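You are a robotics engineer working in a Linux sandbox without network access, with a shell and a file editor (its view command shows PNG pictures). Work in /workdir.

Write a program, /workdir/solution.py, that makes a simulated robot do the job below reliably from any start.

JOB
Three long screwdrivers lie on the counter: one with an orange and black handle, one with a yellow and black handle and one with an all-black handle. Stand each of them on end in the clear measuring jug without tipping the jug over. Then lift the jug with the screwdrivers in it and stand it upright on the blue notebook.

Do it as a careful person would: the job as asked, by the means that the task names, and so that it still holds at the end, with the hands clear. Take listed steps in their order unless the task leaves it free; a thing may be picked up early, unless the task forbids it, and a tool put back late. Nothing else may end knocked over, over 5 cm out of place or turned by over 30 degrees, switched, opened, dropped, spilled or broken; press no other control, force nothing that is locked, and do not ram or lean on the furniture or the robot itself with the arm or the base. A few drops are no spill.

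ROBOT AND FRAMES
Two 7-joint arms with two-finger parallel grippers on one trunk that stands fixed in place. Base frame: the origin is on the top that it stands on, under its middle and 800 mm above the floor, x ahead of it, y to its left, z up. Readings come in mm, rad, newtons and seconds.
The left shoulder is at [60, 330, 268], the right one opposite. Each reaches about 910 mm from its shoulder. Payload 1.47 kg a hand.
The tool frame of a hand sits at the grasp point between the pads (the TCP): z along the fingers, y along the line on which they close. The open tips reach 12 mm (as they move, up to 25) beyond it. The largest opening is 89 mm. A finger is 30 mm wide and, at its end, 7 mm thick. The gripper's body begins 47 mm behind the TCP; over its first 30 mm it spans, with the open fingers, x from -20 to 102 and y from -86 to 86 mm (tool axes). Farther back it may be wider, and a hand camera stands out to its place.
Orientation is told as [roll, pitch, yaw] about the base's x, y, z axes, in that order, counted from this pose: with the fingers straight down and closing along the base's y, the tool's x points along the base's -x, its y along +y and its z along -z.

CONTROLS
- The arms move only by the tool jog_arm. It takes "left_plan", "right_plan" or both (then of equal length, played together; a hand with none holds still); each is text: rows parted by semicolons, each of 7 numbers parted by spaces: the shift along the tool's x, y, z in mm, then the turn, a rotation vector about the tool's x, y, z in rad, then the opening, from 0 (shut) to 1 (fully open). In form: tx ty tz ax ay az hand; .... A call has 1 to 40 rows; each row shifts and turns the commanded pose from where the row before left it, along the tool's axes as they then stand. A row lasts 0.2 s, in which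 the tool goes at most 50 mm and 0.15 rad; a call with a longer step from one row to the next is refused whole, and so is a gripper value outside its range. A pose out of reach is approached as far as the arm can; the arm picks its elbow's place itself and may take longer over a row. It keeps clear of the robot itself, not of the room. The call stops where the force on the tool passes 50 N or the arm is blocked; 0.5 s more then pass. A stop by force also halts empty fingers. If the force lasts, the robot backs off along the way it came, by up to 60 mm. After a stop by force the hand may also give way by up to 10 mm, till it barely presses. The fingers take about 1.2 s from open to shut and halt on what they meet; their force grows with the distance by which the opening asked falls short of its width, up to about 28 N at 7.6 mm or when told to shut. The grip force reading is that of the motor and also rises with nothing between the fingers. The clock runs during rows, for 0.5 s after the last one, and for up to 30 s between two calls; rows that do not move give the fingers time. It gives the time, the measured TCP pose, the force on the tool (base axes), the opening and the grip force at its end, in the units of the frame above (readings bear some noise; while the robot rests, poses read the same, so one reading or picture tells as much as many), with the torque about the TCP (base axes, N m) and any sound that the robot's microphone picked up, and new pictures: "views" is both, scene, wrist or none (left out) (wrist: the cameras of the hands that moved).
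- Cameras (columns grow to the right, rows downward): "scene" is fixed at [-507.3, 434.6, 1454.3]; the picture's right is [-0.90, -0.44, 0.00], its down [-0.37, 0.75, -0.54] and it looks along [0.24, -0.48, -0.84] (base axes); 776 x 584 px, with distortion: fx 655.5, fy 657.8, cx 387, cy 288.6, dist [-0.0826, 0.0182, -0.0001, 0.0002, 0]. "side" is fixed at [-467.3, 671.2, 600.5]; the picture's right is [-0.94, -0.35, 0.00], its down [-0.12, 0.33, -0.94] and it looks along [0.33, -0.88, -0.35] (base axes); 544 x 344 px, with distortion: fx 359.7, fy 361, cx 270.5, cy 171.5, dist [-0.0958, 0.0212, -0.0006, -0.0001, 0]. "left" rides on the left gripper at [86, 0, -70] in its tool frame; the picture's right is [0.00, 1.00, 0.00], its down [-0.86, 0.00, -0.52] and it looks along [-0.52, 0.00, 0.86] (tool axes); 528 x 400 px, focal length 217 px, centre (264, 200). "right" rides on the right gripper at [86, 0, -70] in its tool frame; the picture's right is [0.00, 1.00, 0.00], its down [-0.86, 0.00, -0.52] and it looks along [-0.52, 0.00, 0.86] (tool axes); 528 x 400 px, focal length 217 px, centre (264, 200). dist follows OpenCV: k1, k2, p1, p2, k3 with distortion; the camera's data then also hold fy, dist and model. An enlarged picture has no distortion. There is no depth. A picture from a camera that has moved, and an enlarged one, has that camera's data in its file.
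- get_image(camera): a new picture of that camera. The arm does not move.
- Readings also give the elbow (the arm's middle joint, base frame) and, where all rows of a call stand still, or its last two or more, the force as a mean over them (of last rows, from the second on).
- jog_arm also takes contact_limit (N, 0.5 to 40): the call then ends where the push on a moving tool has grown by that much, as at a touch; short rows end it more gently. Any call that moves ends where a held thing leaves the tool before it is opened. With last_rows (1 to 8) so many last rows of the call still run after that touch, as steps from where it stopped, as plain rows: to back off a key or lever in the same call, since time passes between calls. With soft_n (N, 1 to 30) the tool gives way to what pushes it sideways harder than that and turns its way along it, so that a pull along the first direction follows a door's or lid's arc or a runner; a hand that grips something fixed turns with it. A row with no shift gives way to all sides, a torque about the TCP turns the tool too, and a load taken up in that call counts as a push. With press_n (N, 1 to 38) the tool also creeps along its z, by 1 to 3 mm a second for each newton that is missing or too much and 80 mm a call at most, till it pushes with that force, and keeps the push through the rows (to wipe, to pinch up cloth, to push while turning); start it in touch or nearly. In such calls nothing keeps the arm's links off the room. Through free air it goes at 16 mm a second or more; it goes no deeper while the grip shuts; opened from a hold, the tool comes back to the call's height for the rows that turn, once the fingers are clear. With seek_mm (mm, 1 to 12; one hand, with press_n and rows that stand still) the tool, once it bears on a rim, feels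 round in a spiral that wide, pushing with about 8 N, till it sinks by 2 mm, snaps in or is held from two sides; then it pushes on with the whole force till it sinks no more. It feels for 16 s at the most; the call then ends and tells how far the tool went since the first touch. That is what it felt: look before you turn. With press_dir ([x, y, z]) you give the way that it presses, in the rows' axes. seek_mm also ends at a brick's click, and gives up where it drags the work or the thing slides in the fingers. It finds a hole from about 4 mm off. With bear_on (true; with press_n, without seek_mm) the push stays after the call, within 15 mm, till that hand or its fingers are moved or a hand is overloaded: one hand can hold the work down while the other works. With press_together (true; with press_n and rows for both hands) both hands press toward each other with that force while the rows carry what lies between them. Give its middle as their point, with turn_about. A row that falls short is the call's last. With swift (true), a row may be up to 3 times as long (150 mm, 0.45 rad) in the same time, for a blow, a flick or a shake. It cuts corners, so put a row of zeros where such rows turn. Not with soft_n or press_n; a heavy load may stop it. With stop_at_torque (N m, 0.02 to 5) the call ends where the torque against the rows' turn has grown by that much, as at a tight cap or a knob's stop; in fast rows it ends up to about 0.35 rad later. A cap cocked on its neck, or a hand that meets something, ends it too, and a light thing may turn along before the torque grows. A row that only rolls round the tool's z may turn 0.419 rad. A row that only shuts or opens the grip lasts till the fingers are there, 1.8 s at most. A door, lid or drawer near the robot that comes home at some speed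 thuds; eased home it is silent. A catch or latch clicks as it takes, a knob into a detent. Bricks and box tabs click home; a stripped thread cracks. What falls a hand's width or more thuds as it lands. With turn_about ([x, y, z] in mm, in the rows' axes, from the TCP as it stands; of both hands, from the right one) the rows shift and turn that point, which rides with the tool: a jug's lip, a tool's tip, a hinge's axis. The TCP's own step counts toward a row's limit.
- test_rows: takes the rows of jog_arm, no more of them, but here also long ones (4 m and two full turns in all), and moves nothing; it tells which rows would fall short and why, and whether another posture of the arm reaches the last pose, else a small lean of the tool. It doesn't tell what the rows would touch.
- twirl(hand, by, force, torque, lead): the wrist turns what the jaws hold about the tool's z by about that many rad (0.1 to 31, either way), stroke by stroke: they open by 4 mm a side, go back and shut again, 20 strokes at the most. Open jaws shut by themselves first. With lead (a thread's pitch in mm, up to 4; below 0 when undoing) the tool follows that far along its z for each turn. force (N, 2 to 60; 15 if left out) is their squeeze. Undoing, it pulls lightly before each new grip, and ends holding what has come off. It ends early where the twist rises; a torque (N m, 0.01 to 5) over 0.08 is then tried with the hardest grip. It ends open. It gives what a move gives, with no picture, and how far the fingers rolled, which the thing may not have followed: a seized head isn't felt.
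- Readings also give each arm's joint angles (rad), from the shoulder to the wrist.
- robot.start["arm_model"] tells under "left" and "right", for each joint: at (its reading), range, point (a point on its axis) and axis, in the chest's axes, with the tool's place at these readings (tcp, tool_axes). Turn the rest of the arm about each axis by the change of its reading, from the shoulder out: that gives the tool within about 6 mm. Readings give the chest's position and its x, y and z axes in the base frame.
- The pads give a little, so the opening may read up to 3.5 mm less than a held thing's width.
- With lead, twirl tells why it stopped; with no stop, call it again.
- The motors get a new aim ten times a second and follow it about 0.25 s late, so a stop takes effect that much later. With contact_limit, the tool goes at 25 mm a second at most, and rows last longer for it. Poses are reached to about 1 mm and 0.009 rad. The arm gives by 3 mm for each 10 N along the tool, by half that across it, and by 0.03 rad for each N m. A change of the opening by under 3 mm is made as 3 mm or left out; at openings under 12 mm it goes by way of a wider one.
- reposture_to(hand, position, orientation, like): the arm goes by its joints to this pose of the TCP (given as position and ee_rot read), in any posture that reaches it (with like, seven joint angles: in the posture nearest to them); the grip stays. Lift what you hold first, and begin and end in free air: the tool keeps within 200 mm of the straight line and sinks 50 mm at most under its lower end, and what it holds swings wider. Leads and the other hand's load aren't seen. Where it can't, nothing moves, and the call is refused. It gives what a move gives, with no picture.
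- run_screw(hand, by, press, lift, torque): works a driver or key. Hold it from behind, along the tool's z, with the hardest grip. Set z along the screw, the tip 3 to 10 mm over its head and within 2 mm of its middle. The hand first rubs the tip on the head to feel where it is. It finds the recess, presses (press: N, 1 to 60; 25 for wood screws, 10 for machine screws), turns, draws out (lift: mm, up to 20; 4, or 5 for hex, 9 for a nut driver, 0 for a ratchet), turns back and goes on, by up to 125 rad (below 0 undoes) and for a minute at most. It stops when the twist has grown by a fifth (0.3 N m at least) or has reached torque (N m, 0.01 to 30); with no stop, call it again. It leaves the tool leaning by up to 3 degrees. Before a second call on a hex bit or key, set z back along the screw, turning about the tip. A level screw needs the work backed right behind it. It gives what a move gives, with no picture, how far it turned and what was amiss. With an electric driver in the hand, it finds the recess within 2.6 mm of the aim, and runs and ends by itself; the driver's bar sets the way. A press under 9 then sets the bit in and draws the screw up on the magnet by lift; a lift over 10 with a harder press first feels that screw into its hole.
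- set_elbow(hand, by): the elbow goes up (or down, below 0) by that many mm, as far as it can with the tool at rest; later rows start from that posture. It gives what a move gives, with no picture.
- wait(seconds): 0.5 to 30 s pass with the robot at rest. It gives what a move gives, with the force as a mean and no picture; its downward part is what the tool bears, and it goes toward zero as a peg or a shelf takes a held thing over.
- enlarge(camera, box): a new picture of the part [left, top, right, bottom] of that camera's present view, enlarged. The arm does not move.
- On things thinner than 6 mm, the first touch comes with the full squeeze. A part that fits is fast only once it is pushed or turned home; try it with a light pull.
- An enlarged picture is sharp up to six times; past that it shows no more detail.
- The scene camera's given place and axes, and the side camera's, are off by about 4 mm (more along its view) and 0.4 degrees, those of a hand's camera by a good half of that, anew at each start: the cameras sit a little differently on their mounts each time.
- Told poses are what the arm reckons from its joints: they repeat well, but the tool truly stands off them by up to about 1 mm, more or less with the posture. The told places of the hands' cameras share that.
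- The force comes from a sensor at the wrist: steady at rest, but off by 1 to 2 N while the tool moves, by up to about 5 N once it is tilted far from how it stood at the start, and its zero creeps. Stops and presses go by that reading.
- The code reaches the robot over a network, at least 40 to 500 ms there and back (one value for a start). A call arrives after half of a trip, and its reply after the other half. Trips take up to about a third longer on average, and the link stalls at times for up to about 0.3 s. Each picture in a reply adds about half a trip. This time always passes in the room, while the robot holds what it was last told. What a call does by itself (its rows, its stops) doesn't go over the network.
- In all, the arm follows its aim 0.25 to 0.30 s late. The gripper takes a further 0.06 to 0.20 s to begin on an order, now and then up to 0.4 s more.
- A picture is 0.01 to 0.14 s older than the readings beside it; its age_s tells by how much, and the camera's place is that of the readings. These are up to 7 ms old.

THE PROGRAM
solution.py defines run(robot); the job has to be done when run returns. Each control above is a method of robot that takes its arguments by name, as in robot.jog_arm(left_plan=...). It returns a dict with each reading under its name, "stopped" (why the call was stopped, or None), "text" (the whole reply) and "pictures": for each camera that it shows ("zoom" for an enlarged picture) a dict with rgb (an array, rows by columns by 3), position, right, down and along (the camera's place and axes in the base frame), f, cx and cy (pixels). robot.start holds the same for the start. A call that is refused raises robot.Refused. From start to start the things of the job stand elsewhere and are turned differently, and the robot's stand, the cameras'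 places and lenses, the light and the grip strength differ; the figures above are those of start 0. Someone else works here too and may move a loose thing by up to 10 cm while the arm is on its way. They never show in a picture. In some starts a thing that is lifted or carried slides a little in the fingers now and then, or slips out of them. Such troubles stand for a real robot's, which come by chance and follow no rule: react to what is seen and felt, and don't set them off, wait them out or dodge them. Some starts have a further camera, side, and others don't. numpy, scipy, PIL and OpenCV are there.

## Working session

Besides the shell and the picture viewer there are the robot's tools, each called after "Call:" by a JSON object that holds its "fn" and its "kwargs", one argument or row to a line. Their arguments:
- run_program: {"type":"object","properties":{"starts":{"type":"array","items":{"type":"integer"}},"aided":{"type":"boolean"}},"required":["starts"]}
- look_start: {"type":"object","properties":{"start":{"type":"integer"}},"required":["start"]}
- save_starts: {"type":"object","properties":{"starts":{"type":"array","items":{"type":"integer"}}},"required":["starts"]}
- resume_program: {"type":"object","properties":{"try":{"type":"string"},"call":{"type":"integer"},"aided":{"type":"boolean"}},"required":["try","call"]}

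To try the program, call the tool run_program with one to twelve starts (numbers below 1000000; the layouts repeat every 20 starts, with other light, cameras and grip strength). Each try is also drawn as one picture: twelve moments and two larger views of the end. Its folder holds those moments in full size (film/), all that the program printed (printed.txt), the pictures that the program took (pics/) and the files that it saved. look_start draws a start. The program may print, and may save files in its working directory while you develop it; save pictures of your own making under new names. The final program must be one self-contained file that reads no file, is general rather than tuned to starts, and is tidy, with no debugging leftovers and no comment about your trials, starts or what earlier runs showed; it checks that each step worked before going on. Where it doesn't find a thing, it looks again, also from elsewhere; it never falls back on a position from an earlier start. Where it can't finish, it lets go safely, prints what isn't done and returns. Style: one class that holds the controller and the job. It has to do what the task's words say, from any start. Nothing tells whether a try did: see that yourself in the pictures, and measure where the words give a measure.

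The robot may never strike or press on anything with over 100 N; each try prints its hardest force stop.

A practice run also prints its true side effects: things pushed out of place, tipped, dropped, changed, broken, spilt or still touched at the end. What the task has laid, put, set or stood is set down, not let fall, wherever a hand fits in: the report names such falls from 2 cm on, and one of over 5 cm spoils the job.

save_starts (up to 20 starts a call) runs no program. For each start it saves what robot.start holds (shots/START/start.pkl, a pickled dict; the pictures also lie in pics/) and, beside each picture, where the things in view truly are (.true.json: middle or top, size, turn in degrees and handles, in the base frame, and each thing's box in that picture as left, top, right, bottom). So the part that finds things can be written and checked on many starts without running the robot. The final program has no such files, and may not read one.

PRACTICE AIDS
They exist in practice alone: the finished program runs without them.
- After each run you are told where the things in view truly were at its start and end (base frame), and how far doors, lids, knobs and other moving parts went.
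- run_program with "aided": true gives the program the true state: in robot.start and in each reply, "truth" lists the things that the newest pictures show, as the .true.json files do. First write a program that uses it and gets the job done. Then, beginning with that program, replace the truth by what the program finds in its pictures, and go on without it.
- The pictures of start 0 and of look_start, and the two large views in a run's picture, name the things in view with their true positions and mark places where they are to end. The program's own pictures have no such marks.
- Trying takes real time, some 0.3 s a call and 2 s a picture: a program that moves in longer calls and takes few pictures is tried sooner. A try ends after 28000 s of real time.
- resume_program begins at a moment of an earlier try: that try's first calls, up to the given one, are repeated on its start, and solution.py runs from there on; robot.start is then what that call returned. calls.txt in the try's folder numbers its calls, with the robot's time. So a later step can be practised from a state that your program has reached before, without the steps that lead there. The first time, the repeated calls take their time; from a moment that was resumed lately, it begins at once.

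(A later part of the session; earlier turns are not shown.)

Call:
{"fn": "run_program", "kwargs": {
  "starts": [52,53,54,55,56,57,58,59,60,61,62,63],
  "aided": false
}}

```text
start 52: the program ran to its end; ended at 355 s after 155 calls; force stops 0; side effects: none; picture: runs/020_start52/film.png
truly, at the start (base frame, mm): cross screwdriver middle [294.0, 216.0, 15.0], turned 38.0 degrees; measuring jug middle [449.0, 463.0, 73.0], turned -146.0 degrees; flat screwdriver middle [136.0, 420.0, 15.0], turned 180.0 degrees; nut driver middle [432.0, 618.0, 15.0], turned 178.0 degrees; notebook middle [660.0, 620.0, 7.0], turned -2.0 degrees; 60 watt test bulb middle [480.0, 100.0, 96.0], turned -180.0 degrees; shut inverter's cover screw middle [209.0, -190.0, 146.0], turned -90.0 degrees; test lamp's white plug middle [211.0, 39.0, 19.0], turned -37.0 degrees; test lamp cord middle [187.0, 91.0, 24.0]; shut inverter's mains plug middle [210.0, -71.0, 19.0], turned 173.0 degrees; test lamp middle [480.0, 100.0, 34.0], turned -180.0 degrees; shut inverter power switch middle [171.0, -230.0, 109.0], turned to -11.0 degrees (shut -11.0, open 11.0); counter test board fuse middle [610.0, 162.0, 70.0], turned -90.0 degrees
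truly, at the end (base frame, mm): cross screwdriver middle [679.0, 647.0, 116.0], turned -129.0 degrees; measuring jug middle [638.0, 631.0, 86.0], turned 153.0 degrees; flat screwdriver middle [643.0, 638.0, 109.0], turned -67.0 degrees; nut driver middle [660.0, 591.0, 130.0], turned 80.0 degrees; notebook middle [660.0, 620.0, 7.0], turned -2.0 degrees; red wing nut middle [270.0, -692.0, 229.0], turned -90.0 degrees; black wing nut middle [370.0, -692.0, 229.0], turned -90.0 degrees; orange vent cap of cell 4 middle [278.0, -775.0, 212.0], turned -90.0 degrees; shut inverter's cover screw middle [209.0, -450.0, 146.0], turned -90.0 degrees; orange vent cap of cell 1 middle [362.0, -775.0, 212.0], turned -90.0 degrees; orange vent cap of cell 5 middle [278.0, -830.0, 212.0], turned -90.0 degrees; orange vent cap of cell 2 middle [362.0, -830.0, 212.0], turned -90.0 degrees; shut inverter charge rate switch middle [171.0, -410.0, 109.0], turned to -11.0 degrees (shut -11.0, open 11.0); shut inverter's cover middle [324.0, -320.0, 88.0], turned -90.0 degrees; orange vent cap of cell 6 middle [278.0, -885.0, 212.0], turned -90.0 degrees; blue test battery middle [320.0, -790.0, 117.0], turned -90.0 degrees
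truly, parts that move: shut inverter power switch turns from -11 (shut) to 11 (open) degrees: -11 at the start, -11 to -11 on the way, -11 at the end; left counter socket switch turns from -11 (shut) to 11 (open) degrees: -11 at the start, -11 to -11 on the way, -11 at the end; right counter socket switch turns from -11 (shut) to 11 (open) degrees: -11 at the start, -11 to -11 on the way, -11 at the end; screwdriver drawer slides from 0 (shut) to 360 (open) mm: 0 at the start, 0 to 0 on the way, 0 at the end; shut inverter charge rate switch turns from -11 (shut) to 11 (open) degrees: -11 at the start, -11 to -11 on the way, -11 at the end
Done.
calls 155 clock 346.1 real 559

start 53: the program ran to its end; ended at 379 s after 182 calls; force stops 0; side effects: none; picture: runs/020_start53/film.png
truly, at the start (base frame, mm): cross screwdriver middle [351.0, 155.0, 16.0], turned 100.0 degrees; measuring jug middle [520.0, 405.0, 73.0], turned -90.0 degrees; flat screwdriver middle [314.0, 388.0, 15.0], turned -9.0 degrees; nut driver middle [130.0, 624.0, 15.0], turned -173.0 degrees; notebook middle [515.0, 646.0, 7.0], turned 101.0 degrees; 60 watt test bulb middle [480.0, 100.0, 96.0], turned 180.0 degrees; shut inverter's cover screw middle [210.0, -190.0, 146.0], turned -90.0 degrees; test lamp's white plug middle [211.0, 39.0, 19.0], turned -25.0 degrees; test lamp cord middle [344.0, 81.0, 5.0]; shut inverter's mains plug middle [211.0, -71.0, 19.0], turned 173.0 degrees; test lamp middle [480.0, 100.0, 34.0], turned 180.0 degrees; shut inverter power switch middle [171.0, -230.0, 109.0], turned to -11.0 degrees (shut -11.0, open 11.0); counter test board fuse middle [610.0, 162.0, 70.0], turned -90.0 degrees
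truly, at the end (base frame, mm): cross screwdriver middle [501.0, 610.0, 116.0], turned 58.0 degrees; measuring jug middle [512.0, 630.0, 86.0], turned -88.0 degrees; flat screwdriver middle [489.0, 657.0, 120.0], turned -13.0 degrees; nut driver middle [514.0, 687.0, 129.0], turned -69.0 degrees; notebook middle [515.0, 646.0, 7.0], turned 101.0 degrees; red wing nut middle [270.0, -692.0, 229.0], turned -90.0 degrees; black wing nut middle [370.0, -692.0, 229.0], turned -90.0 degrees; orange vent cap of cell 4 middle [278.0, -775.0, 212.0], turned -90.0 degrees; shut inverter's cover screw middle [210.0, -450.0, 146.0], turned -90.0 degrees; orange vent cap of cell 1 middle [362.0, -775.0, 212.0], turned -90.0 degrees; orange vent cap of cell 2 middle [362.0, -830.0, 212.0], turned -90.0 degrees; pen middle [660.0, 430.0, 5.0], turned -10.0 degrees; shut inverter's cover middle [324.0, -320.0, 88.0], turned -90.0 degrees; blue test battery middle [320.0, -790.0, 117.0], turned -90.0 degrees; orange vent cap of cell 3 middle [362.0, -885.0, 212.0], turned -90.0 degrees; shut inverter's red lug middle [204.0, -540.0, 5.0], turned -180.0 degrees
truly, parts that move: shut inverter power switch turns from -11 (shut) to 11 (open) degrees: -11 at the start, -11 to -11 on the way, -11 at the end; left counter socket switch turns from -11 (shut) to 11 (open) degrees: -11 at the start, -11 to -11 on the way, -11 at the end; right counter socket switch turns from -11 (shut) to 11 (open) degrees: -11 at the start, -11 to -11 on the way, -11 at the end; screwdriver drawer slides from 0 (shut) to 360 (open) mm: 0 at the start, 0 to 0 on the way, 0 at the end
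Setback: the yellow screwdriver has to be taken anew.
Setback: the yellow screwdriver is not well between the fingers.
Done.
calls 182 clock 373.3 real 675

start 54: the program ran to its end; ended at 959 s after 418 calls; force stops 0; side effects: nut driver on the floor; picture: runs/020_start54/film.png
truly, at the start (base frame, mm): cross screwdriver middle [273.0, 176.0, 19.0], turned -179.0 degrees; measuring jug middle [495.0, 520.0, 73.0], turned -92.0 degrees; flat screwdriver middle [264.0, 287.0, 15.0], turned -170.0 degrees; nut driver middle [347.0, 544.0, 15.0], turned -80.0 degrees; notebook middle [511.0, 708.0, 7.0], turned -92.0 degrees; 60 watt test bulb middle [480.0, 100.0, 96.0], turned 180.0 degrees; test lamp cord middle [341.0, 72.0, 7.0]; test lamp middle [480.0, 100.0, 34.0], turned 180.0 degrees; counter test board fuse middle [610.0, 162.0, 70.0], turned -90.0 degrees; test lamp's white plug middle [210.0, 39.0, 19.0], turned -162.0 degrees; shut inverter's mains plug middle [211.0, -71.0, 19.0], turned 167.0 degrees
truly, at the end (base frame, mm): cross screwdriver middle [488.0, 542.0, 91.0], turned -14.0 degrees; measuring jug middle [495.0, 520.0, 73.0], turned -92.0 degrees; flat screwdriver middle [519.0, 562.0, 111.0], turned -135.0 degrees; nut driver middle [101.0, 832.0, -791.0], turned -176.0 degrees; notebook middle [511.0, 708.0, 7.0], turned -92.0 degrees; shut inverter's cover screw middle [439.0, -190.0, 146.0], turned -90.0 degrees; red wing nut middle [270.0, -692.0, 229.0], turned -90.0 degrees; black wing nut middle [370.0, -692.0, 229.0], turned -90.0 degrees; orange vent cap of cell 4 middle [278.0, -775.0, 212.0], turned -90.0 degrees; shut inverter's mains cord middle [533.0, -235.0, 10.0]; shut inverter's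 cover screw middle [210.0, -450.0, 146.0], turned -90.0 degrees; orange vent cap of cell 1 middle [362.0, -775.0, 212.0], turned -90.0 degrees; right counter socket switch middle [671.0, 8.0, 58.0], turned to -11.0 degrees (shut -11.0, open 11.0); shut inverter's cover screw middle [439.0, -450.0, 146.0], turned -90.0 degrees; 60 watt test bulb middle [480.0, 100.0, 96.0], turned 180.0 degrees; shut inverter's cover middle [324.0, -320.0, 88.0], turned -90.0 degrees
truly, parts that move: left counter socket switch turns from -11 (shut) to 11 (open) degrees: -11 at the start, -11 to -11 on the way, -11 at the end; right counter socket switch turns from -11 (shut) to 11 (open) degrees: -11 at the start, -11 to -11 on the way, -11 at the end; shut inverter power switch turns from -11 (shut) to 11 (open) degrees: -11 at the start, -11 to -11 on the way, -11 at the end
Setback: the black screwdriver is not well between the fingers.
Setback: stopped (left hand): the held thing left the tool; the commanded pose is now the measured one.
Setback: no view shows the black screwdriver well.
Setback: the orange screwdriver has slipped out.
Setback: no view shows the black screwdriver well.
Setback: no view shows the black screwdriver well.
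Setback: no view shows the black screwdriver well.
Setback: no view shows the black screwdriver well.
Setback: no view shows the black screwdriver well.
Not done: the black screwdriver does not stand in the jug.
Not done: the filled jug has not been seen standing on the notebook.
calls 418 clock 957.9 real 1455

start 55: the program ran to its end; ended at 339 s after 157 calls; force stops 0; side effects: none; picture: runs/020_start55/film.png
truly, at the start (base frame, mm): cross screwdriver middle [289.0, 209.0, 15.0], turned -154.0 degrees; measuring jug middle [520.0, 405.0, 73.0], turned -90.0 degrees; flat screwdriver middle [320.0, 453.0, 15.0], turned -80.0 degrees; nut driver middle [96.0, 494.0, 15.0], turned -36.0 degrees; notebook middle [557.0, 637.0, 7.0], turned 30.0 degrees; 60 watt test bulb middle [480.0, 100.0, 96.0], turned -180.0 degrees; shut inverter's cover screw middle [210.0, -190.0, 146.0], turned -90.0 degrees; counter test board fuse middle [610.0, 162.0, 70.0], turned -90.0 degrees; test lamp's white plug middle [211.0, 39.0, 19.0], turned -35.0 degrees; pen middle [660.0, 430.0, 5.0], turned -10.0 degrees; shut inverter power switch middle [171.0, -230.0, 109.0], turned to -11.0 degrees (shut -11.0, open 11.0); test lamp cord middle [190.0, 98.0, 24.0]
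truly, at the end (base frame, mm): cross screwdriver middle [534.0, 651.0, 113.0], turned -44.0 degrees; measuring jug middle [559.0, 620.0, 86.0], turned -88.0 degrees; flat screwdriver middle [552.0, 670.0, 121.0], turned -70.0 degrees; nut driver middle [533.0, 627.0, 124.0], turned 3.0 degrees; notebook middle [558.0, 637.0, 7.0], turned 30.0 degrees; shut inverter's cover screw middle [439.0, -450.0, 146.0], turned -90.0 degrees; shut inverter's cover middle [324.0, -320.0, 88.0], turned -90.0 degrees; shut inverter's cover screw middle [439.0, -190.0, 146.0], turned -90.0 degrees; shut inverter fuse cap middle [479.0, -420.0, 83.0], turned -90.0 degrees; shut inverter's cover screw middle [210.0, -190.0, 146.0], turned -90.0 degrees; shut inverter middle [340.0, -320.0, 76.0], turned -90.0 degrees; pen middle [660.0, 430.0, 5.0], turned -10.0 degrees; shut inverter's red lead middle [444.0, -468.0, 9.0]; red wing nut middle [270.0, -692.0, 229.0], turned -90.0 degrees; shut inverter's mains cord middle [533.0, -235.0, 10.0]; shut inverter's black lead middle [468.0, -484.0, 9.0]
truly, parts that move: shut inverter power switch turns from -11 (shut) to 11 (open) degrees: -11 at the start, -11 to -11 on the way, -11 at the end; left counter socket switch turns from -11 (shut) to 11 (open) degrees: -11 at the start, -11 to -11 on the way, -11 at the end
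Setback: stopped (left hand): the held thing left the tool; the commanded pose is now the measured one.
Done.
calls 157 clock 332.5 real 572

start 56: the program ran to its end; ended at 270 s after 137 calls; force stops 0; side effects: none; picture: runs/020_start56/film.png
truly, at the start (base frame, mm): cross screwdriver middle [287.0, -225.0, 16.0], turned 18.0 degrees; measuring jug middle [447.0, 46.0, 73.0], turned 173.0 degrees; flat screwdriver middle [229.0, -106.0, 15.0], turned 5.0 degrees; nut driver middle [359.0, 298.0, 15.0], turned 44.0 degrees; notebook middle [618.0, 250.0, 7.0], turned 121.0 degrees; 60 watt test bulb middle [480.0, -300.0, 96.0], turned 180.0 degrees; counter test board fuse middle [610.0, -238.0, 70.0], turned -90.0 degrees
truly, at the end (base frame, mm): cross screwdriver middle [638.0, 228.0, 118.0], turned 134.0 degrees; measuring jug middle [602.0, 255.0, 86.0], turned 176.0 degrees; flat screwdriver middle [641.0, 276.0, 120.0], turned -121.0 degrees; nut driver middle [587.0, 229.0, 129.0], turned 45.0 degrees; notebook middle [618.0, 250.0, 7.0], turned 121.0 degrees; pen middle [660.0, 30.0, 5.0], turned -10.0 degrees; steel screw dish middle [660.0, -130.0, 11.0], turned -90.0 degrees
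truly, parts that move: left counter socket switch turns from -11 (shut) to 11 (open) degrees: -11 at the start, -11 to -11 on the way, -11 at the end; right counter socket switch turns from -11 (shut) to 11 (open) degrees: -11 at the start, -11 to -11 on the way, -11 at the end
Done.
calls 137 clock 264.0 real 458

start 57: the program ran to its end; ended at 277 s after 134 calls; force stops 0; side effects: none; picture: runs/020_start57/film.png
truly, at the start (base frame, mm): cross screwdriver middle [290.0, 147.0, 17.0], turned 3.0 degrees; measuring jug middle [520.0, 405.0, 73.0], turned -90.0 degrees; flat screwdriver middle [334.0, 292.0, 15.0], turned 14.0 degrees; nut driver middle [112.0, 645.0, 15.0], turned -63.0 degrees; notebook middle [575.0, 627.0, 7.0], turned -1.0 degrees; 60 watt test bulb middle [480.0, 100.0, 96.0], turned 180.0 degrees; shut inverter's cover screw middle [209.0, -190.0, 146.0], turned -90.0 degrees; shut inverter's cover screw middle [439.0, -190.0, 146.0], turned -90.0 degrees; test lamp's white plug middle [211.0, 39.0, 19.0], turned -106.0 degrees; test lamp cord middle [335.0, 87.0, 5.0]; shut inverter's mains plug middle [210.0, -71.0, 19.0], turned 173.0 degrees; shut inverter power switch middle [171.0, -230.0, 109.0], turned to -11.0 degrees (shut -11.0, open 11.0); test lamp middle [480.0, 100.0, 34.0], turned 180.0 degrees; shut inverter's cover middle [324.0, -320.0, 88.0], turned -90.0 degrees
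truly, at the end (base frame, mm): cross screwdriver middle [552.0, 650.0, 115.0], turned -64.0 degrees; measuring jug middle [580.0, 614.0, 86.0], turned -89.0 degrees; flat screwdriver middle [597.0, 658.0, 122.0], turned -139.0 degrees; nut driver middle [556.0, 600.0, 127.0], turned 23.0 degrees; notebook middle [575.0, 627.0, 7.0], turned -1.0 degrees; shut inverter's cover screw middle [439.0, -450.0, 146.0], turned -90.0 degrees; black wing nut middle [370.0, -692.0, 229.0], turned -90.0 degrees; red wing nut middle [270.0, -692.0, 229.0], turned -90.0 degrees; shut inverter's cover middle [324.0, -320.0, 88.0], turned -90.0 degrees; shut inverter fuse cap middle [478.0, -420.0, 83.0], turned -90.0 degrees; shut inverter charge rate switch middle [171.0, -410.0, 109.0], turned to -11.0 degrees (shut -11.0, open 11.0); shut inverter middle [340.0, -320.0, 76.0], turned -90.0 degrees; orange vent cap of cell 1 middle [362.0, -775.0, 212.0], turned -90.0 degrees; shut inverter's cover screw middle [439.0, -190.0, 146.0], turned -90.0 degrees; shut inverter's cover screw middle [209.0, -190.0, 146.0], turned -90.0 degrees; shut inverter's red lead middle [444.0, -468.0, 9.0]
truly, parts that move: shut inverter power switch turns from -11 (shut) to 11 (open) degrees: -11 at the start, -11 to -11 on the way, -11 at the end; shut inverter charge rate switch turns from -11 (shut) to 11 (open) degrees: -11 at the start, -11 to -11 on the way, -11 at the end; screwdriver drawer slides from 0 (shut) to 360 (open) mm: 0 at the start, 0 to 0 on the way, 0 at the end; left counter socket switch turns from -11 (shut) to 11 (open) degrees: -11 at the start, -11 to -11 on the way, -11 at the end
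Done.
calls 134 clock 270.5 real 471

start 58: the program ran to its end; ended at 283 s after 143 calls; force stops 0; side effects: none; picture: runs/020_start58/film.png
truly, at the start (base frame, mm): cross screwdriver middle [297.0, -240.0, 16.0], turned 159.0 degrees; measuring jug middle [500.0, 34.0, 73.0], turned 92.0 degrees; flat screwdriver middle [148.0, -120.0, 15.0], turned 175.0 degrees; nut driver middle [355.0, 186.0, 15.0], turned -172.0 degrees; notebook middle [652.0, 281.0, 7.0], turned 5.0 degrees; 60 watt test bulb middle [480.0, -300.0, 96.0], turned 180.0 degrees; counter test board fuse middle [610.0, -238.0, 70.0], turned -90.0 degrees; test lamp middle [480.0, -300.0, 34.0], turned 180.0 degrees; test lamp cord middle [342.0, -326.0, 5.0]
truly, at the end (base frame, mm): cross screwdriver middle [670.0, 265.0, 116.0], turned 175.0 degrees; measuring jug middle [646.0, 270.0, 86.0], turned -61.0 degrees; flat screwdriver middle [621.0, 263.0, 113.0], turned 100.0 degrees; nut driver middle [650.0, 293.0, 121.0], turned -137.0 degrees; notebook middle [652.0, 281.0, 7.0], turned 5.0 degrees; pen middle [660.0, 30.0, 5.0], turned -10.0 degrees
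truly, parts that move: left counter socket switch turns from -11 (shut) to 11 (open) degrees: -11 at the start, -11 to -11 on the way, -11 at the end; right counter socket switch turns from -11 (shut) to 11 (open) degrees: -11 at the start, -11 to -11 on the way, -11 at the end
Done.
calls 143 clock 276.9 real 493

start 59: the program ran to its end; ended at 297 s after 136 calls; force stops 0; side effects: none; picture: runs/020_start59/film.png
truly, at the start (base frame, mm): cross screwdriver middle [305.0, 66.0, 11.0], turned 16.0 degrees; measuring jug middle [520.0, 305.0, 73.0], turned -90.0 degrees; flat screwdriver middle [194.0, 190.0, 15.0], turned -167.0 degrees; nut driver middle [194.0, 603.0, 15.0], turned 129.0 degrees; notebook middle [580.0, 567.0, 7.0], turned 80.0 degrees; 60 watt test bulb middle [480.0, 0.0, 96.0], turned 180.0 degrees; test lamp cord middle [337.0, -23.0, 7.0]; test lamp's white plug middle [211.0, -61.0, 19.0], turned 15.0 degrees; test lamp middle [480.0, 0.0, 34.0], turned 180.0 degrees; shut inverter's cover screw middle [209.0, -290.0, 146.0], turned -90.0 degrees; counter test board fuse middle [610.0, 62.0, 70.0], turned -90.0 degrees; shut inverter's mains plug middle [210.0, -171.0, 19.0], turned 169.0 degrees
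truly, at the end (base frame, mm): cross screwdriver middle [566.0, 591.0, 115.0], turned -58.0 degrees; measuring jug middle [569.0, 559.0, 86.0], turned -122.0 degrees; flat screwdriver middle [597.0, 604.0, 117.0], turned -99.0 degrees; nut driver middle [543.0, 555.0, 128.0], turned 36.0 degrees; notebook middle [580.0, 567.0, 7.0], turned 80.0 degrees; red wing nut middle [270.0, -792.0, 229.0], turned -90.0 degrees; shut inverter's cover screw middle [439.0, -550.0, 146.0], turned -90.0 degrees; shut inverter's cover middle [324.0, -420.0, 88.0], turned -90.0 degrees; shut inverter fuse cap middle [478.0, -520.0, 83.0], turned -90.0 degrees; pen middle [660.0, 330.0, 5.0], turned -10.0 degrees; shut inverter middle [340.0, -420.0, 76.0], turned -90.0 degrees; shut inverter's cover screw middle [209.0, -290.0, 146.0], turned -90.0 degrees; shut inverter's red lug middle [203.0, -640.0, 5.0], turned 180.0 degrees; shut inverter's red lead middle [444.0, -568.0, 9.0]; shut inverter's black lug middle [203.0, -695.0, 5.0], turned 180.0 degrees; shut inverter's black lead middle [468.0, -584.0, 9.0]
Done.
calls 136 clock 291.2 real 536

start 60: the program ran to its end; ended at 298 s after 133 calls; force stops 0; side effects: none; picture: runs/020_start60/film.png
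truly, at the start (base frame, mm): cross screwdriver middle [-320.0, -220.0, 15.0], turned 0.0 degrees; measuring jug middle [-470.0, -516.0, 73.0], turned 0.0 degrees; flat screwdriver middle [-326.0, -359.0, 15.0], turned -96.0 degrees; nut driver middle [-111.0, -377.0, 15.0], turned -26.0 degrees; notebook middle [-660.0, -620.0, 7.0], turned 178.0 degrees
truly, at the end (base frame, mm): cross screwdriver middle [-658.0, -560.0, 116.0], turned -36.0 degrees; measuring jug middle [-652.0, -578.0, 86.0], turned 94.0 degrees; flat screwdriver middle [-683.0, -580.0, 119.0], turned -13.0 degrees; nut driver middle [-668.0, -623.0, 131.0], turned 52.0 degrees; notebook middle [-660.0, -620.0, 7.0], turned 178.0 degrees; pen middle [-660.0, -430.0, 5.0], turned 170.0 degrees; open inverter's cover screw middle [-647.0, -281.0, 10.0], turned 40.0 degrees; steel screw dish middle [-660.0, -270.0, 11.0], turned 90.0 degrees; open inverter's cover screw middle [-673.0, -259.0, 10.0], turned 80.0 degrees
truly, parts that move: left counter socket switch turns from -11 (shut) to 11 (open) degrees: -11 at the start, -11 to -11 on the way, -11 at the end; right counter socket switch turns from -11 (shut) to 11 (open) degrees: -11 at the start, -11 to -11 on the way, -11 at the end
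Done.
calls 133 clock 290.9 real 477

start 61: the program ran to its end; ended at 332 s after 176 calls; force stops 0; side effects: none; picture: runs/020_start61/film.png
truly, at the start (base frame, mm): cross screwdriver middle [-303.0, -198.0, 15.0], turned 85.0 degrees; measuring jug middle [-465.0, -363.0, 73.0], turned 119.0 degrees; flat screwdriver middle [-189.0, -416.0, 15.0], turned -167.0 degrees; nut driver middle [-332.0, -656.0, 15.0], turned 104.0 degrees; notebook middle [-579.0, -634.0, 7.0], turned -75.0 degrees
truly, at the end (base frame, mm): cross screwdriver middle [-603.0, -664.0, 116.0], turned 75.0 degrees; measuring jug middle [-570.0, -623.0, 86.0], turned 53.0 degrees; flat screwdriver middle [-561.0, -664.0, 122.0], turned 165.0 degrees; nut driver middle [-541.0, -640.0, 129.0], turned 178.0 degrees; notebook middle [-579.0, -634.0, 7.0], turned -75.0 degrees; pen middle [-660.0, -430.0, 5.0], turned 170.0 degrees
truly, parts that move: screwdriver drawer slides from 0 (shut) to 360 (open) mm: 0 at the start, 0 to 0 on the way, 0 at the end; left counter socket switch turns from -11 (shut) to 11 (open) degrees: -11 at the start, -11 to -11 on the way, -11 at the end; right counter socket switch turns from -11 (shut) to 11 (open) degrees: -11 at the start, -11 to -11 on the way, -11 at the end
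Setback: the yellow screwdriver is not well between the fingers.
Setback: the yellow screwdriver has to be taken anew.
Done.
calls 176 clock 325.7 real 597

start 62: the program ran to its end; ended at 330 s after 146 calls; force stops 0; side effects: none; picture: runs/020_start62/film.png
truly, at the start (base frame, mm): cross screwdriver middle [297.0, 206.0, 15.0], turned -118.0 degrees; measuring jug middle [498.0, 349.0, 73.0], turned -81.0 degrees; flat screwdriver middle [300.0, 340.0, 15.0], turned -180.0 degrees; nut driver middle [185.0, 444.0, 15.0], turned -171.0 degrees; notebook middle [503.0, 697.0, 7.0], turned 82.0 degrees; shut inverter's cover screw middle [210.0, -190.0, 146.0], turned -90.0 degrees; 60 watt test bulb middle [480.0, 100.0, 96.0], turned -180.0 degrees; shut inverter power switch middle [171.0, -230.0, 109.0], turned to -11.0 degrees (shut -11.0, open 11.0); test lamp's white plug middle [211.0, 39.0, 19.0], turned -35.0 degrees; shut inverter's mains plug middle [211.0, -71.0, 19.0], turned 173.0 degrees
truly, at the end (base frame, mm): cross screwdriver middle [466.0, 687.0, 116.0], turned 43.0 degrees; measuring jug middle [504.0, 681.0, 86.0], turned -81.0 degrees; flat screwdriver middle [499.0, 737.0, 117.0], turned -52.0 degrees; nut driver middle [503.0, 657.0, 129.0], turned 101.0 degrees; notebook middle [503.0, 697.0, 7.0], turned 82.0 degrees; shut inverter's cover middle [324.0, -320.0, 88.0], turned -90.0 degrees; shut inverter's cover screw middle [439.0, -190.0, 146.0], turned -90.0 degrees; shut inverter fuse cap middle [479.0, -420.0, 83.0], turned -90.0 degrees; shut inverter's cover screw middle [210.0, -190.0, 146.0], turned -90.0 degrees; shut inverter middle [340.0, -320.0, 76.0], turned -90.0 degrees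; pen middle [660.0, 430.0, 5.0], turned -10.0 degrees; black wing nut middle [370.0, -692.0, 229.0], turned -90.0 degrees; shut inverter's red lead middle [444.0, -468.0, 9.0]; red wing nut middle [270.0, -692.0, 229.0], turned -90.0 degrees; shut inverter's mains cord middle [533.0, -235.0, 10.0]; shut inverter's black lead middle [468.0, -484.0, 9.0]
truly, parts that move: shut inverter power switch turns from -11 (shut) to 11 (open) degrees: -11 at the start, -11 to -11 on the way, -11 at the end; left counter socket switch turns from -11 (shut) to 11 (open) degrees: -11 at the start, -11 to -11 on the way, -11 at the end; right counter socket switch turns from -11 (shut) to 11 (open) degrees: -11 at the start, -11 to -11 on the way, -11 at the end
Done.
calls 146 clock 321.6 real 539

start 63: the program ran to its end; ended at 351 s after 164 calls; force stops 0; side effects: none; picture: runs/020_start63/film.png
truly, at the start (base frame, mm): cross screwdriver middle [320.0, 220.0, 15.0], turned -180.0 degrees; measuring jug middle [520.0, 405.0, 73.0], turned -90.0 degrees; flat screwdriver middle [295.0, 305.0, 15.0], turned -8.0 degrees; nut driver middle [60.0, 491.0, 15.0], turned 149.0 degrees; notebook middle [621.0, 714.0, 7.0], turned -74.0 degrees; 60 watt test bulb middle [480.0, 100.0, 96.0], turned -180.0 degrees; shut inverter's cover screw middle [210.0, -190.0, 146.0], turned -90.0 degrees; test lamp's white plug middle [211.0, 39.0, 19.0], turned -35.0 degrees; test lamp cord middle [190.0, 98.0, 24.0]; shut inverter's mains plug middle [211.0, -71.0, 19.0], turned 173.0 degrees; shut inverter power switch middle [171.0, -230.0, 109.0], turned to -11.0 degrees (shut -11.0, open 11.0)
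truly, at the end (base frame, mm): cross screwdriver middle [636.0, 737.0, 116.0], turned -104.0 degrees; measuring jug middle [602.0, 707.0, 86.0], turned -180.0 degrees; flat screwdriver middle [591.0, 733.0, 120.0], turned -38.0 degrees; nut driver middle [638.0, 682.0, 130.0], turned 132.0 degrees; notebook middle [621.0, 714.0, 7.0], turned -74.0 degrees; pen middle [660.0, 430.0, 5.0], turned -10.0 degrees
truly, parts that move: shut inverter power switch turns from -11 (shut) to 11 (open) degrees: -11 at the start, -11 to -11 on the way, -11 at the end; left counter socket switch turns from -11 (shut) to 11 (open) degrees: -11 at the start, -11 to -11 on the way, -11 at the end; screwdriver drawer slides from 0 (shut) to 360 (open) mm: 0 at the start, 0 to 0 on the way, 0 at the end; right counter socket switch turns from -11 (shut) to 11 (open) degrees: -11 at the start, -11 to -11 on the way, -11 at the end
Setback: the yellow screwdriver is not well between the fingers.
Done.
calls 164 clock 344.9 real 607
```

```bash
cd /workdir && head -75 runs/020_start54/log.txt | cut -c1-250; cat runs/020_start54/printed.txt | head
```

```text
TASK survey  0
   survey 0 ['black', 'jug', 'notebook', 'orange', 'yellow']     nb None [735, 875]
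TASK handle_driver black 0
   plan look_at 40 [0.7, 0.7, 0.7]
1 rep l inspect/look_at [383. 468. 366.] gap 88.7 F [-0.2, -0.4, 0.6] T [0.06, -0.01, 0.01]  dq 0.04 
2 rep l inspect/look_at [435. 510. 311.] gap 88.7 F [-0.2, -0.2, 0.1] T [0.02, -0.02, 0.0]  dq 0.07 
   survey 4 ['black', 'jug', 'notebook']     nb None [735, 875]
   jug 5 inspect_jug 0.85 [ 1. -2.] 
   jug 6 jug_in_scene 0.68 [-14.  -0.] 
   in jug []
   plan look_at 40 [0.3, 0.3, 0.3]
7 rep l inspect/look_at [296. 537. 257.] gap 88.7 F [0.0, -0.4, -0.1] T [0.06, 0.0, 0.04]  dq 0.04 
   survey 9 ['black', 'jug']     nb None [735, 875]
   plan pick_up 39 [0.5, 0.7, 0.8]
10 rep l handle_driver/pick_up [329. 578. 214.] gap 88.7 F [0.1, -0.4, 0.2] T [0.06, 0.03, 0.01]  dq 0.08 
11 rep l handle_driver/pick_up [336. 625. 117.] gap 88.7 F [0.2, -0.2, 0.5] T [0.05, 0.04, -0.01]  dq 0.02 
12 jog l pick_up/set_opening [336. 624. 117.] gap 62.0 F [0.2, -0.2, 0.6] T [0.07, 0.03, -0.01]  rows 1 lim None 
   lying 13 fine_aim 0.61  change [-2.  1.  0.]
14 jog l pick_up/glide [333. 624.  84.] gap 62.0 F [0.5, -0.4, 0.5] T [0.09, 0.08, -0.03]  rows 3 lim None 
15 jog l pick_up/glide [333. 624.  31.] gap 62.0 F [0.0, 0.0, 0.4] T [0.03, 0.01, 0.01]  rows 13 lim 5 
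16 jog l pick_up/set_opening [333. 624.  32.] gap 0.0 F [-0.4, 0.4, 0.4] T [0.03, 0.01, 0.0]  rows 1 lim None 
17 jog l pick_up/set_opening [333. 624.  32.] gap 62.3 F [0.1, 0.0, 0.3] T [0.03, 0.02, -0.01]  rows 1 lim None 
18 jog l pick_up/glide [333. 624. 117.] gap 62.3 F [0.2, -0.3, 0.4] T [0.07, 0.02, -0.01]  rows 8 lim None 
SETBACK RuntimeError('the black screwdriver is not well between the fingers')
TASK handle_driver black 18
19 jog l take_hand/set_opening [333. 624. 117.] gap 88.7 F [0.1, -0.3, 0.2] T [0.04, 0.02, 0.0]  rows 1 lim None 
   plan look_at 40 [0.6, 0.6, 0.6]
20 rep l inspect/look_at [497. 601. 311.] gap 88.7 F [0.2, -0.3, 0.7] T [0.06, 0.03, 0.0]  dq 0.08 
   survey 22 ['black', 'jug', 'notebook']     nb None [735, 875]
   jug 23 inspect_jug 0.84 [-3.  0.] 
   jug 24 jug_in_scene 0.67 [-11.  -0.] 
   in jug []
   plan look_at 40 [0.6, 0.7, 0.7]
25 rep l inspect/look_at [359. 599. 257.] gap 88.7 F [-0.1, -0.4, 0.4] T [0.06, -0.02, 0.02]  dq 0.06 
   survey 27 ['black', 'jug', 'notebook']     nb None [735, 875]
   plan pick_up 40 [0.6, 0.7, 0.8]
28 rep l handle_driver/pick_up [343. 569. 118.] gap 88.7 F [0.0, -0.1, 0.8] T [0.05, 0.03, -0.01]  dq 0.03 
29 jog l pick_up/set_opening [343. 569. 117.] gap 62.0 F [0.1, -0.3, 0.8] T [0.08, 0.04, 0.0]  rows 1 lim None 
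   lying 30 fine_aim 0.86  change [1. 1. 0.]
31 jog l pick_up/glide [344. 570.  83.] gap 62.0 F [0.1, -0.1, 0.4] T [0.03, 0.04, -0.01]  rows 3 lim None 
32 jog l pick_up/glide [344. 568.  32.] gap 62.0 F [0.0, 0.1, 0.6] T [0.03, 0.03, -0.01]  rows 13 lim 5 
33 jog l pick_up/set_opening [344. 569.  32.] gap 33.5 F [0.4, -0.1, 0.8] T [0.03, 0.04, -0.02]  rows 1 lim None 
34 jog l pick_up/glide [343. 568. 117.] gap 33.5 F [0.3, -0.1, -0.7] T [0.12, 0.08, -0.02]  rows 8 lim None 
36 wait [0.1, 0.0, -0.5] [0.12, 0.08, -0.01] [-0.1, -0.2, 0.0] [0.03, -0.01, 0.01]
   held 36 0.69 flip +1 slant 62 tip change 3 along -0
   plan bring_over_jug 40 [1.0, 1.4, 1.4]
37 rep l stand_in_jug/bring_over_jug [132. 704. 377.] gap 33.5 F [-0.3, 0.1, -1.0] T [-0.01, 0.03, -0.02]  dq 0.00 
38 rep l stand_in_jug/bring_over_jug [292. 700. 385.] gap 0.0 F [8.2, -5.5, -3.9] T [0.68, 0.64, 0.38]  dq 0.45 STOP stopped (left hand): the held thing left the tool; the commanded pose is now the measured one ('heard', 'thud')
   DEVIATES [-0.85, -0.41, 0.46, 2.32, -0.69, 0.56, -1.97] [-0.98, -0.46, 0.09, 2.19, -0.32, 1.02, -1.84]
SETBACK RuntimeError('stopped (left hand): the held thing left the tool; the commanded pose is now the measured one')
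TASK handle_driver black 38
39 jog l let_go/set_opening [285. 705. 388.] gap 59.5 F [0.1, 0.1, 0.0] T [-0.01, 0.01, 0.02]  rows 1 lim None  ('heard', 'thud')
40 jog l take_hand/set_opening [285. 705. 388.] gap 88.7 F [-0.1, -0.2, -0.1] T [0.03, -0.02, 0.0]  rows 1 lim None 
   plan look_at 40 [0.6, 0.7, 0.9]
41 rep l inspect/look_at [443. 491. 311.] gap 88.7 F [-0.3, 0.1, 0.4] T [-0.03, -0.04, 0.0]  dq 0.00 
   survey 43 ['jug', 'notebook', 'yellow']    nb None [735, 875]
   jug 44 inspect_jug 0.84 [3. 1.] 
   standing 44 0.20  side 107 lean 6 tip [-33.  32.]
   jug 45 jug_in_scene 0.69 [-14.  -0.] 
   in jug []
   plan look_at 40 [0.5, 0.7, 0.8]
46 rep l inspect/look_at [597. 420. 312.] gap 88.7 F [-0.1, -0.4, 0.4] T [0.06, -0.01, 0.01]  dq 0.05 
   survey 48 ['jug', 'notebook', 'orange', 'yellow']    nb None [735, 875]
   plan look_at 31 [1.3, 1.8, 1.9]
49 rep l inspect/look_at [604. 276. 308.] gap 88.7 F [-0.2, 0.1, 0.4] T [-0.02, -0.02, 0.0]  dq 0.05 
   survey 51 ['orange']    nb None [735, 875]
   plan look_at 40 [0.6, 0.7, 0.7]
52 rep l inspect/look_at [439. 375. 311.] gap 88.7 F [0.1, -0.1, 0.2] T [0.02, 0.0, 0.01]  dq 0.03 
   survey 54 ['jug', 'yellow']    nb None [735, 875]
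   plan look_at 40 [0.7, 0.8, 0.8]
55 rep l inspect/look_at [409. 327. 306.] gap 88.7 F [-0.4, -0.1, 0.5] T [0.02, -0.05, 0.0]  dq 0.06 
56 rep l inspect/look_at [398. 272. 311.] gap 88.7 F [-0.2, -0.2, 0.3] T [0.04, -0.02, 0.01]  dq 0.08 
   survey 58 ['jug', 'notebook', 'orange', 'yellow']    nb None [735, 875]
   plan look_at 34 [0.9, 0.9, 1.3]
59 rep l inspect/look_at [608. 618. 311.] gap 88.7 F [-0.6, -0.6, 0.5] T [0.08, -0.08, 0.01]  dq 0.02 
Setback: the black screwdriver is not well between the fingers.
Setback: stopped (left hand): the held thing left the tool; the commanded pose is now the measured one.
Setback: no view shows the black screwdriver well.
Setback: the orange screwdriver has slipped out.
Setback: no view shows the black screwdriver well.
Setback: no view shows the black screwdriver well.
Setback: no view shows the black screwdriver well.
Setback: no view shows the black screwdriver well.
Setback: no view shows the black screwdriver well.
Not done: the black screwdriver does not stand in the jug.
```

View /workdir/runs/020_start54/film.png

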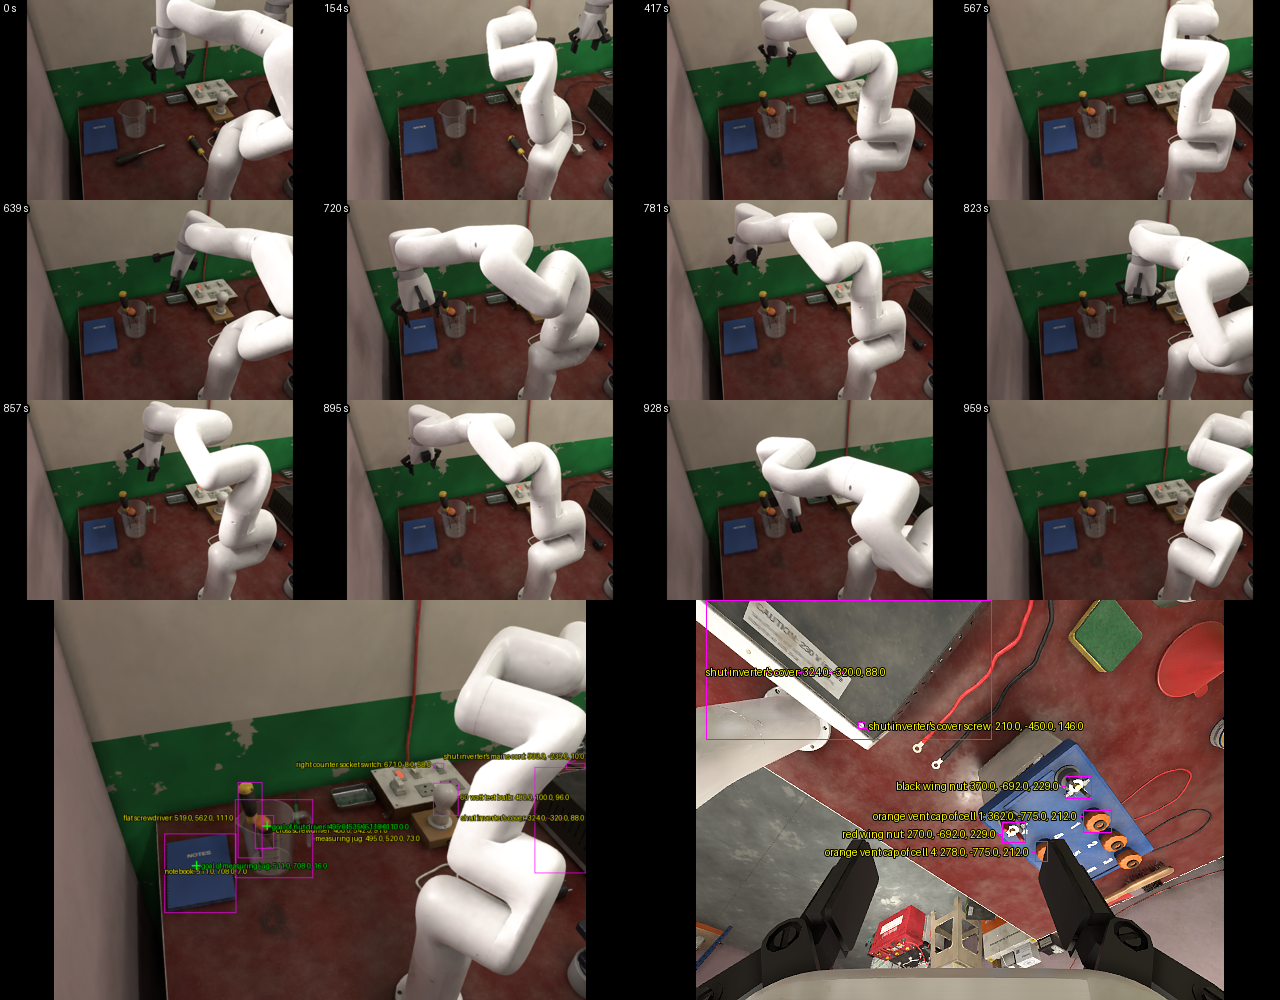

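```bash
cd /workdir && grep -n "TASK\|SETBACK" runs/020_start54/log.txt | cut -c1-150; awk '/TASK handle_driver orange/{c++} c>=1' runs/020_start54/log.txt | head -75 | cut -c1-220; echo; grep -B14 -A8 "left the tool" runs/020_start55/log.txt | cut -c1-220 | head -40
```

```text
1:TASK survey  0
3:TASK handle_driver black 0
24:SETBACK RuntimeError('the black screwdriver is not well between the fingers')
25:TASK handle_driver black 18
50:SETBACK RuntimeError('stopped (left hand): the held thing left the tool; the commanded pose is now the measured one')
51:TASK handle_driver black 38
105:SETBACK RuntimeError('no view shows the black screwdriver well')
106:TASK handle_driver yellow 89
155:TASK handle_driver orange 129
171:SETBACK RuntimeError('the orange screwdriver has slipped out')
172:TASK handle_driver orange 144
217:TASK handle_driver black 179
260:SETBACK RuntimeError('no view shows the black screwdriver well')
261:TASK handle_driver black 221
313:SETBACK RuntimeError('no view shows the black screwdriver well')
314:TASK handle_driver black 268
372:SETBACK RuntimeError('no view shows the black screwdriver well')
373:TASK handle_driver black 321
427:SETBACK RuntimeError('no view shows the black screwdriver well')
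428:TASK handle_driver black 370
482:SETBACK RuntimeError('no view shows the black screwdriver well')
TASK handle_driver orange 129
130 jog l take_hand/set_opening [451. 489. 311.] gap 88.7 F [-0.5, -0.4, 0.5] T [0.04, -0.07, 0.0]  rows 1 lim None 
   plan look_at 40 [0.5, 0.6, 0.6]
131 rep l inspect/look_at [280. 114. 257.] gap 88.7 F [-0.4, -0.5, 0.4] T [0.05, -0.06, 0.0]  dq 0.05 
   survey 133 ['orange']   nb None [735, 875]
   plan pick_up 40 [1.9, 2.1, 2.3]
134 rep l handle_driver/pick_up [339. 150. 225.] gap 88.7 F [-0.1, -0.3, 0.5] T [0.05, -0.01, 0.0]  dq 0.07 
135 rep l handle_driver/pick_up [352. 175. 119.] gap 88.7 F [-0.1, -0.6, 1.1] T [0.08, -0.04, 0.0]  dq 0.02 
136 jog l pick_up/set_opening [352. 175. 120.] gap 62.0 F [-0.2, -0.5, 0.8] T [0.07, -0.06, 0.0]  rows 1 lim None 
   lying 137 fine_aim 0.85  change [-0.  1.  0.]
138 jog l pick_up/glide [352. 178.  86.] gap 62.0 F [-0.1, -0.5, 1.1] T [0.06, -0.04, -0.01]  rows 3 lim None 
139 jog l pick_up/glide [352. 176.  36.] gap 62.0 F [-0.2, -0.9, 0.9] T [0.12, -0.05, 0.0]  rows 13 lim 5 
140 jog l pick_up/set_opening [352. 176.  36.] gap 33.5 F [-0.1, -0.6, 1.3] T [0.12, -0.05, -0.02]  rows 1 lim None 
141 jog l pick_up/glide [352. 176.  94.] gap 0.0 F [-0.2, -0.5, 0.8] T [0.05, -0.04, 0.0]  rows 8 lim None STOP stopped in row 6 (left hand): the held thing left the tool; the commanded pose is now the measured one
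143 wait [0.0, -0.3, 0.7] [0.02, -0.03, 0.0] [0.1, -0.1, 0.5] [0.02, 0.02, 0.02]
144 jog l let_go/set_opening [352. 176.  93.] gap 60.1 F [-0.2, -0.2, 0.5] T [0.01, -0.04, 0.0]  rows 1 lim None 
SETBACK RuntimeError('the orange screwdriver has slipped out')
TASK handle_driver orange 144
145 jog l take_hand/set_opening [352. 176.  93.] gap 88.7 F [-0.2, -0.2, 0.6] T [0.03, -0.04, 0.0]  rows 1 lim None 
   plan look_at 40 [0.8, 0.9, 0.9]
146 rep l inspect/look_at [432. 546. 312.] gap 88.7 F [0.0, -0.7, 0.7] T [0.1, 0.01, 0.04]  dq 0.05 
   survey 148 ['black', 'jug', 'notebook', 'orange']    nb None [735, 875]
   jug 149 inspect_jug 0.85 [-1. -1.] 
   standing 149 0.18  side 15 lean 5 tip [30. 27.]
   standing 149 0.52  side 46 lean 7 tip [16. 22.]
   standing 149 0.16  side 127 lean 6 tip [-42.  17.]
   jug 150 jug_in_scene 0.05 [-78. -90.] 
   in jug ['yellow']
   plan look_at 40 [0.6, 0.6, 0.8]
151 rep l inspect/look_at [366. 187. 257.] gap 88.7 F [0.1, 0.0, 0.6] T [0.0, 0.01, 0.0]  dq 0.03 
   survey 153 ['orange']    nb None [735, 875]
   plan pick_up 40 [1.8, 1.9, 2.1]
154 rep l handle_driver/pick_up [354. 172. 120.] gap 88.7 F [0.0, -0.6, 0.9] T [0.08, -0.02, 0.0]  dq 0.04 
155 jog l pick_up/set_opening [354. 172. 120.] gap 62.0 F [-0.1, -0.5, 0.6] T [0.05, -0.02, 0.0]  rows 1 lim None 
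   lying 156 fine_aim 0.77  change [3. 2. 0.]
157 jog l pick_up/glide [355. 174.  86.] gap 62.0 F [-0.5, -0.3, 1.0] T [0.03, -0.1, 0.01]  rows 3 lim None 
158 jog l pick_up/glide [354. 174.  35.] gap 62.0 F [0.1, -0.7, 1.0] T [0.09, -0.02, 0.0]  rows 13 lim 5 
159 jog l pick_up/set_opening [354. 174.  35.] gap 33.5 F [0.4, -0.2, 1.1] T [0.06, 0.01, -0.01]  rows 1 lim None 
160 jog l pick_up/glide [354. 173. 120.] gap 33.5 F [0.0, -0.6, -0.2] T [0.08, -0.07, -0.01]  rows 8 lim None 
162 wait [0.1, -0.6, -0.1] [0.07, -0.06, -0.01] [-0.2, -0.2, 0.6] [0.03, -0.02, 0.02]
   held 162 0.52 flip +1 slant 81 tip change 6 along 1
   plan bring_over_jug 36 [1.5, 1.8, 1.8]
163 rep l stand_in_jug/bring_over_jug [453. 238. 283.] gap 32.9 F [0.0, -0.6, 0.2] T [0.17, 0.09, 0.01]  dq 0.04 
164 rep l stand_in_jug/bring_over_jug [468. 553. 418.] gap 32.5 F [0.1, -0.2, -0.1] T [0.02, 0.13, 0.03]  dq 0.04 
166 wait [0.1, -0.3, -0.2] [0.02, 0.11, 0.04] [-0.2, -0.2, 0.4] [0.05, -0.02, 0.02]
   held 166 0.60 flip +1 slant 80 tip change 6 along 1
   jug 167 jug_in_scene 0.37 [-12.   1.] 
168 jog l stand_in_jug/glide [468. 555. 212.] gap 32.5 F [0.2, 0.1, 0.1] T [0.02, 0.16, -0.01]  rows 27 lim 4 
169 wait [0.3, -0.2, -0.1] [0.01, 0.13, 0.02] [-0.2, 0.2, 0.4] [-0.02, -0.01, 0.02]
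170 jog l lower/glide [468. 555. 180.] gap 32.5 F [0.6, 0.1, 0.8] T [-0.01, 0.05, -0.01]  rows 30 lim 1.5 STOP stopped in row 20 (left hand): TOUCH now l
171 wait [0.4, 0.0, 1.2] [0.01, 0.1, 0.0] [0.2, -0.2, 0.7] [0.03, 0.04, 0.01]
   jug 172 jug_in_scene 0.29 [-14.   1.] 
173 jog l let_go/set_opening [468. 555. 180.] gap 60.1 F [0.3, 0.1, 1.0] T [0.02, 0.14, 0.0]  rows 1 lim None 
174 jog l stand_in_jug/glide [401. 573. 247.] gap 60.1 F [0.0, 0.0, 0.7] T [0.01, 0.1, 0.0]  rows 12 lim None 
   plan look_at 40 [0.8, 0.8, 0.8]
175 rep l inspect/look_at [430. 532. 312.] gap 60.1 F [-0.4, -0.9, 1.2] T [0.11, -0.01, 0.04]  dq 0.02 
   survey 177 ['jug', 'notebook']   nb None [735, 875]
   jug 178 inspect_jug 0.74 [0. 0.] 
   standing 178 0.74  side 159 lean 29 tip [ 38. -12.]
   standing 178 0.52  side 47 lean 7 tip [19. 21.]
   jug 179 jug_in_scene 0.60 [-12.   1.] 
   in jug ['yellow', 'orange']
TASK handle_driver black 179
180 jog l take_hand/set_opening [430. 532. 311.] gap 88.7 F [-0.4, -0.7, 1.2] T [0.11, -0.03, 0.04]  rows 1 lim None 
   plan look_at 37 [1.1, 1.1, 1.3]
181 rep l inspect/look_at [554. 756. 270.] gap 88.7 F [0.1, -0.4, 1.0] T [0.04, 0.03, 0.03]  dq 0.00 
   survey 183 ['notebook']   nb None [735, 875]
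   plan look_at 28 [1.9, 2.1, 2.1]
184 rep l inspect/look_at [540. 726. 260.] gap 88.7 F [0.1, -0.4, 0.9] T [0.03, 0.04, 0.05]  dq 0.01 
   survey 186 ['notebook']   nb None [735, 875]
   plan look_at 40 [0.6, 0.7, 0.8]
187 rep l inspect/look_at [604. 477. 312.] gap 88.7 F [0.1, -0.8, 0.9] T [0.13, 0.05, 0.04]  dq 0.00 
   survey 189 ['jug', 'notebook']   nb None [735, 875]
   plan look_at 40 [0.5, 0.6, 0.7]
190 rep l inspect/look_at [604. 257. 311.] gap 88.7 F [0.0, -0.4, 1.3] T [0.09, 0.05, 0.01]  dq 0.03 

   plan pick_up 39 [0.6, 1.3, 1.4]
75 rep l handle_driver/pick_up [ 75. 565. 227.] gap 88.9 F [0.3, -0.1, 0.2] T [0.01, 0.05, 0.0]  dq 0.02 
76 rep l handle_driver/pick_up [ 38. 564. 178.] gap 88.9 F [-0.2, 0.4, 0.0] T [-0.05, -0.04, 0.0]  dq 0.01 
77 rep l handle_driver/pick_up [ 27. 544. 117.] gap 88.9 F [-0.4, 1.2, -0.3] T [-0.18, -0.07, -0.05]  dq 0.00 
78 jog l pick_up/set_opening [ 27. 544. 117.] gap 62.0 F [-0.6, 1.2, 0.0] T [-0.16, -0.07, -0.04]  rows 1 lim None 
   lying 79 fine_aim 0.89  change [ 2. -2.  0.]
80 jog l pick_up/glide [ 25. 543.  84.] gap 62.0 F [-0.3, 1.1, -0.5] T [-0.18, -0.07, -0.06]  rows 3 lim None 
81 jog l pick_up/glide [ 26. 543.  32.] gap 62.0 F [-0.5, 0.9, -0.4] T [-0.13, -0.08, -0.04]  rows 13 lim 5 
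82 jog l pick_up/set_opening [ 26. 543.  32.] gap 33.7 F [-0.5, 1.2, 0.1] T [-0.18, -0.07, -0.07]  rows 1 lim None 
83 jog l pick_up/glide [ 26. 543. 118.] gap 33.7 F [-0.5, 1.0, -1.5] T [-0.1, -0.02, -0.04]  rows 8 lim None 
85 wait [-0.6, 1.2, -1.3] [-0.11, -0.01, -0.04] [0.1, 0.7, -0.2] [-0.11, 0.02, 0.0]
   held 85 0.69 flip +1 slant 62 tip change 3 along 3
   plan bring_over_jug 40 [2.4, 2.5, 2.6]
86 rep l stand_in_jug/bring_over_jug [184. 659. 340.] gap 33.7 F [-1.4, 0.3, -1.0] T [-0.01, -0.15, -0.12]  dq 0.01 
87 rep l stand_in_jug/bring_over_jug [392. 524. 439.] gap 0.0 F [0.3, -6.4, 0.8] T [0.29, -0.04, 0.03]  dq 0.37 STOP stopped (left hand): the held thing left the tool; the commanded pose is now the measured one ('heard',
   DEVIATES [-0.68, -0.81, 0.75, 2.41, -0.72, 0.79, -1.55] [-0.67, -0.77, 0.38, 2.4, -0.64, 0.97, -1.7]
SETBACK RuntimeError('stopped (left hand): the held thing left the tool; the commanded pose is now the measured one')
TASK handle_driver black 87
88 jog l let_go/set_opening [385. 534. 437.] gap 59.6 F [-2.2, 0.9, -0.1] T [-0.06, -0.18, -0.27]  rows 1 lim None 
89 jog l take_hand/set_opening [385. 534. 437.] gap 88.9 F [-2.4, 1.0, -0.2] T [-0.06, -0.2, -0.3]  rows 1 lim None 
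   plan look_at 40 [0.5, 0.6, 0.6]
90 rep l inspect/look_at [457. 431. 312.] gap 88.9 F [-0.2, 0.8, -0.1] T [-0.12, -0.02, -0.02]  dq 0.02 
   survey 92 ['black', 'jug', 'notebook']   nb None [735, 875]
   jug 93 inspect_jug 0.79 [0. 0.] 
   standing 93 0.65  side 141 lean 18 tip [ 4. -1.]
```

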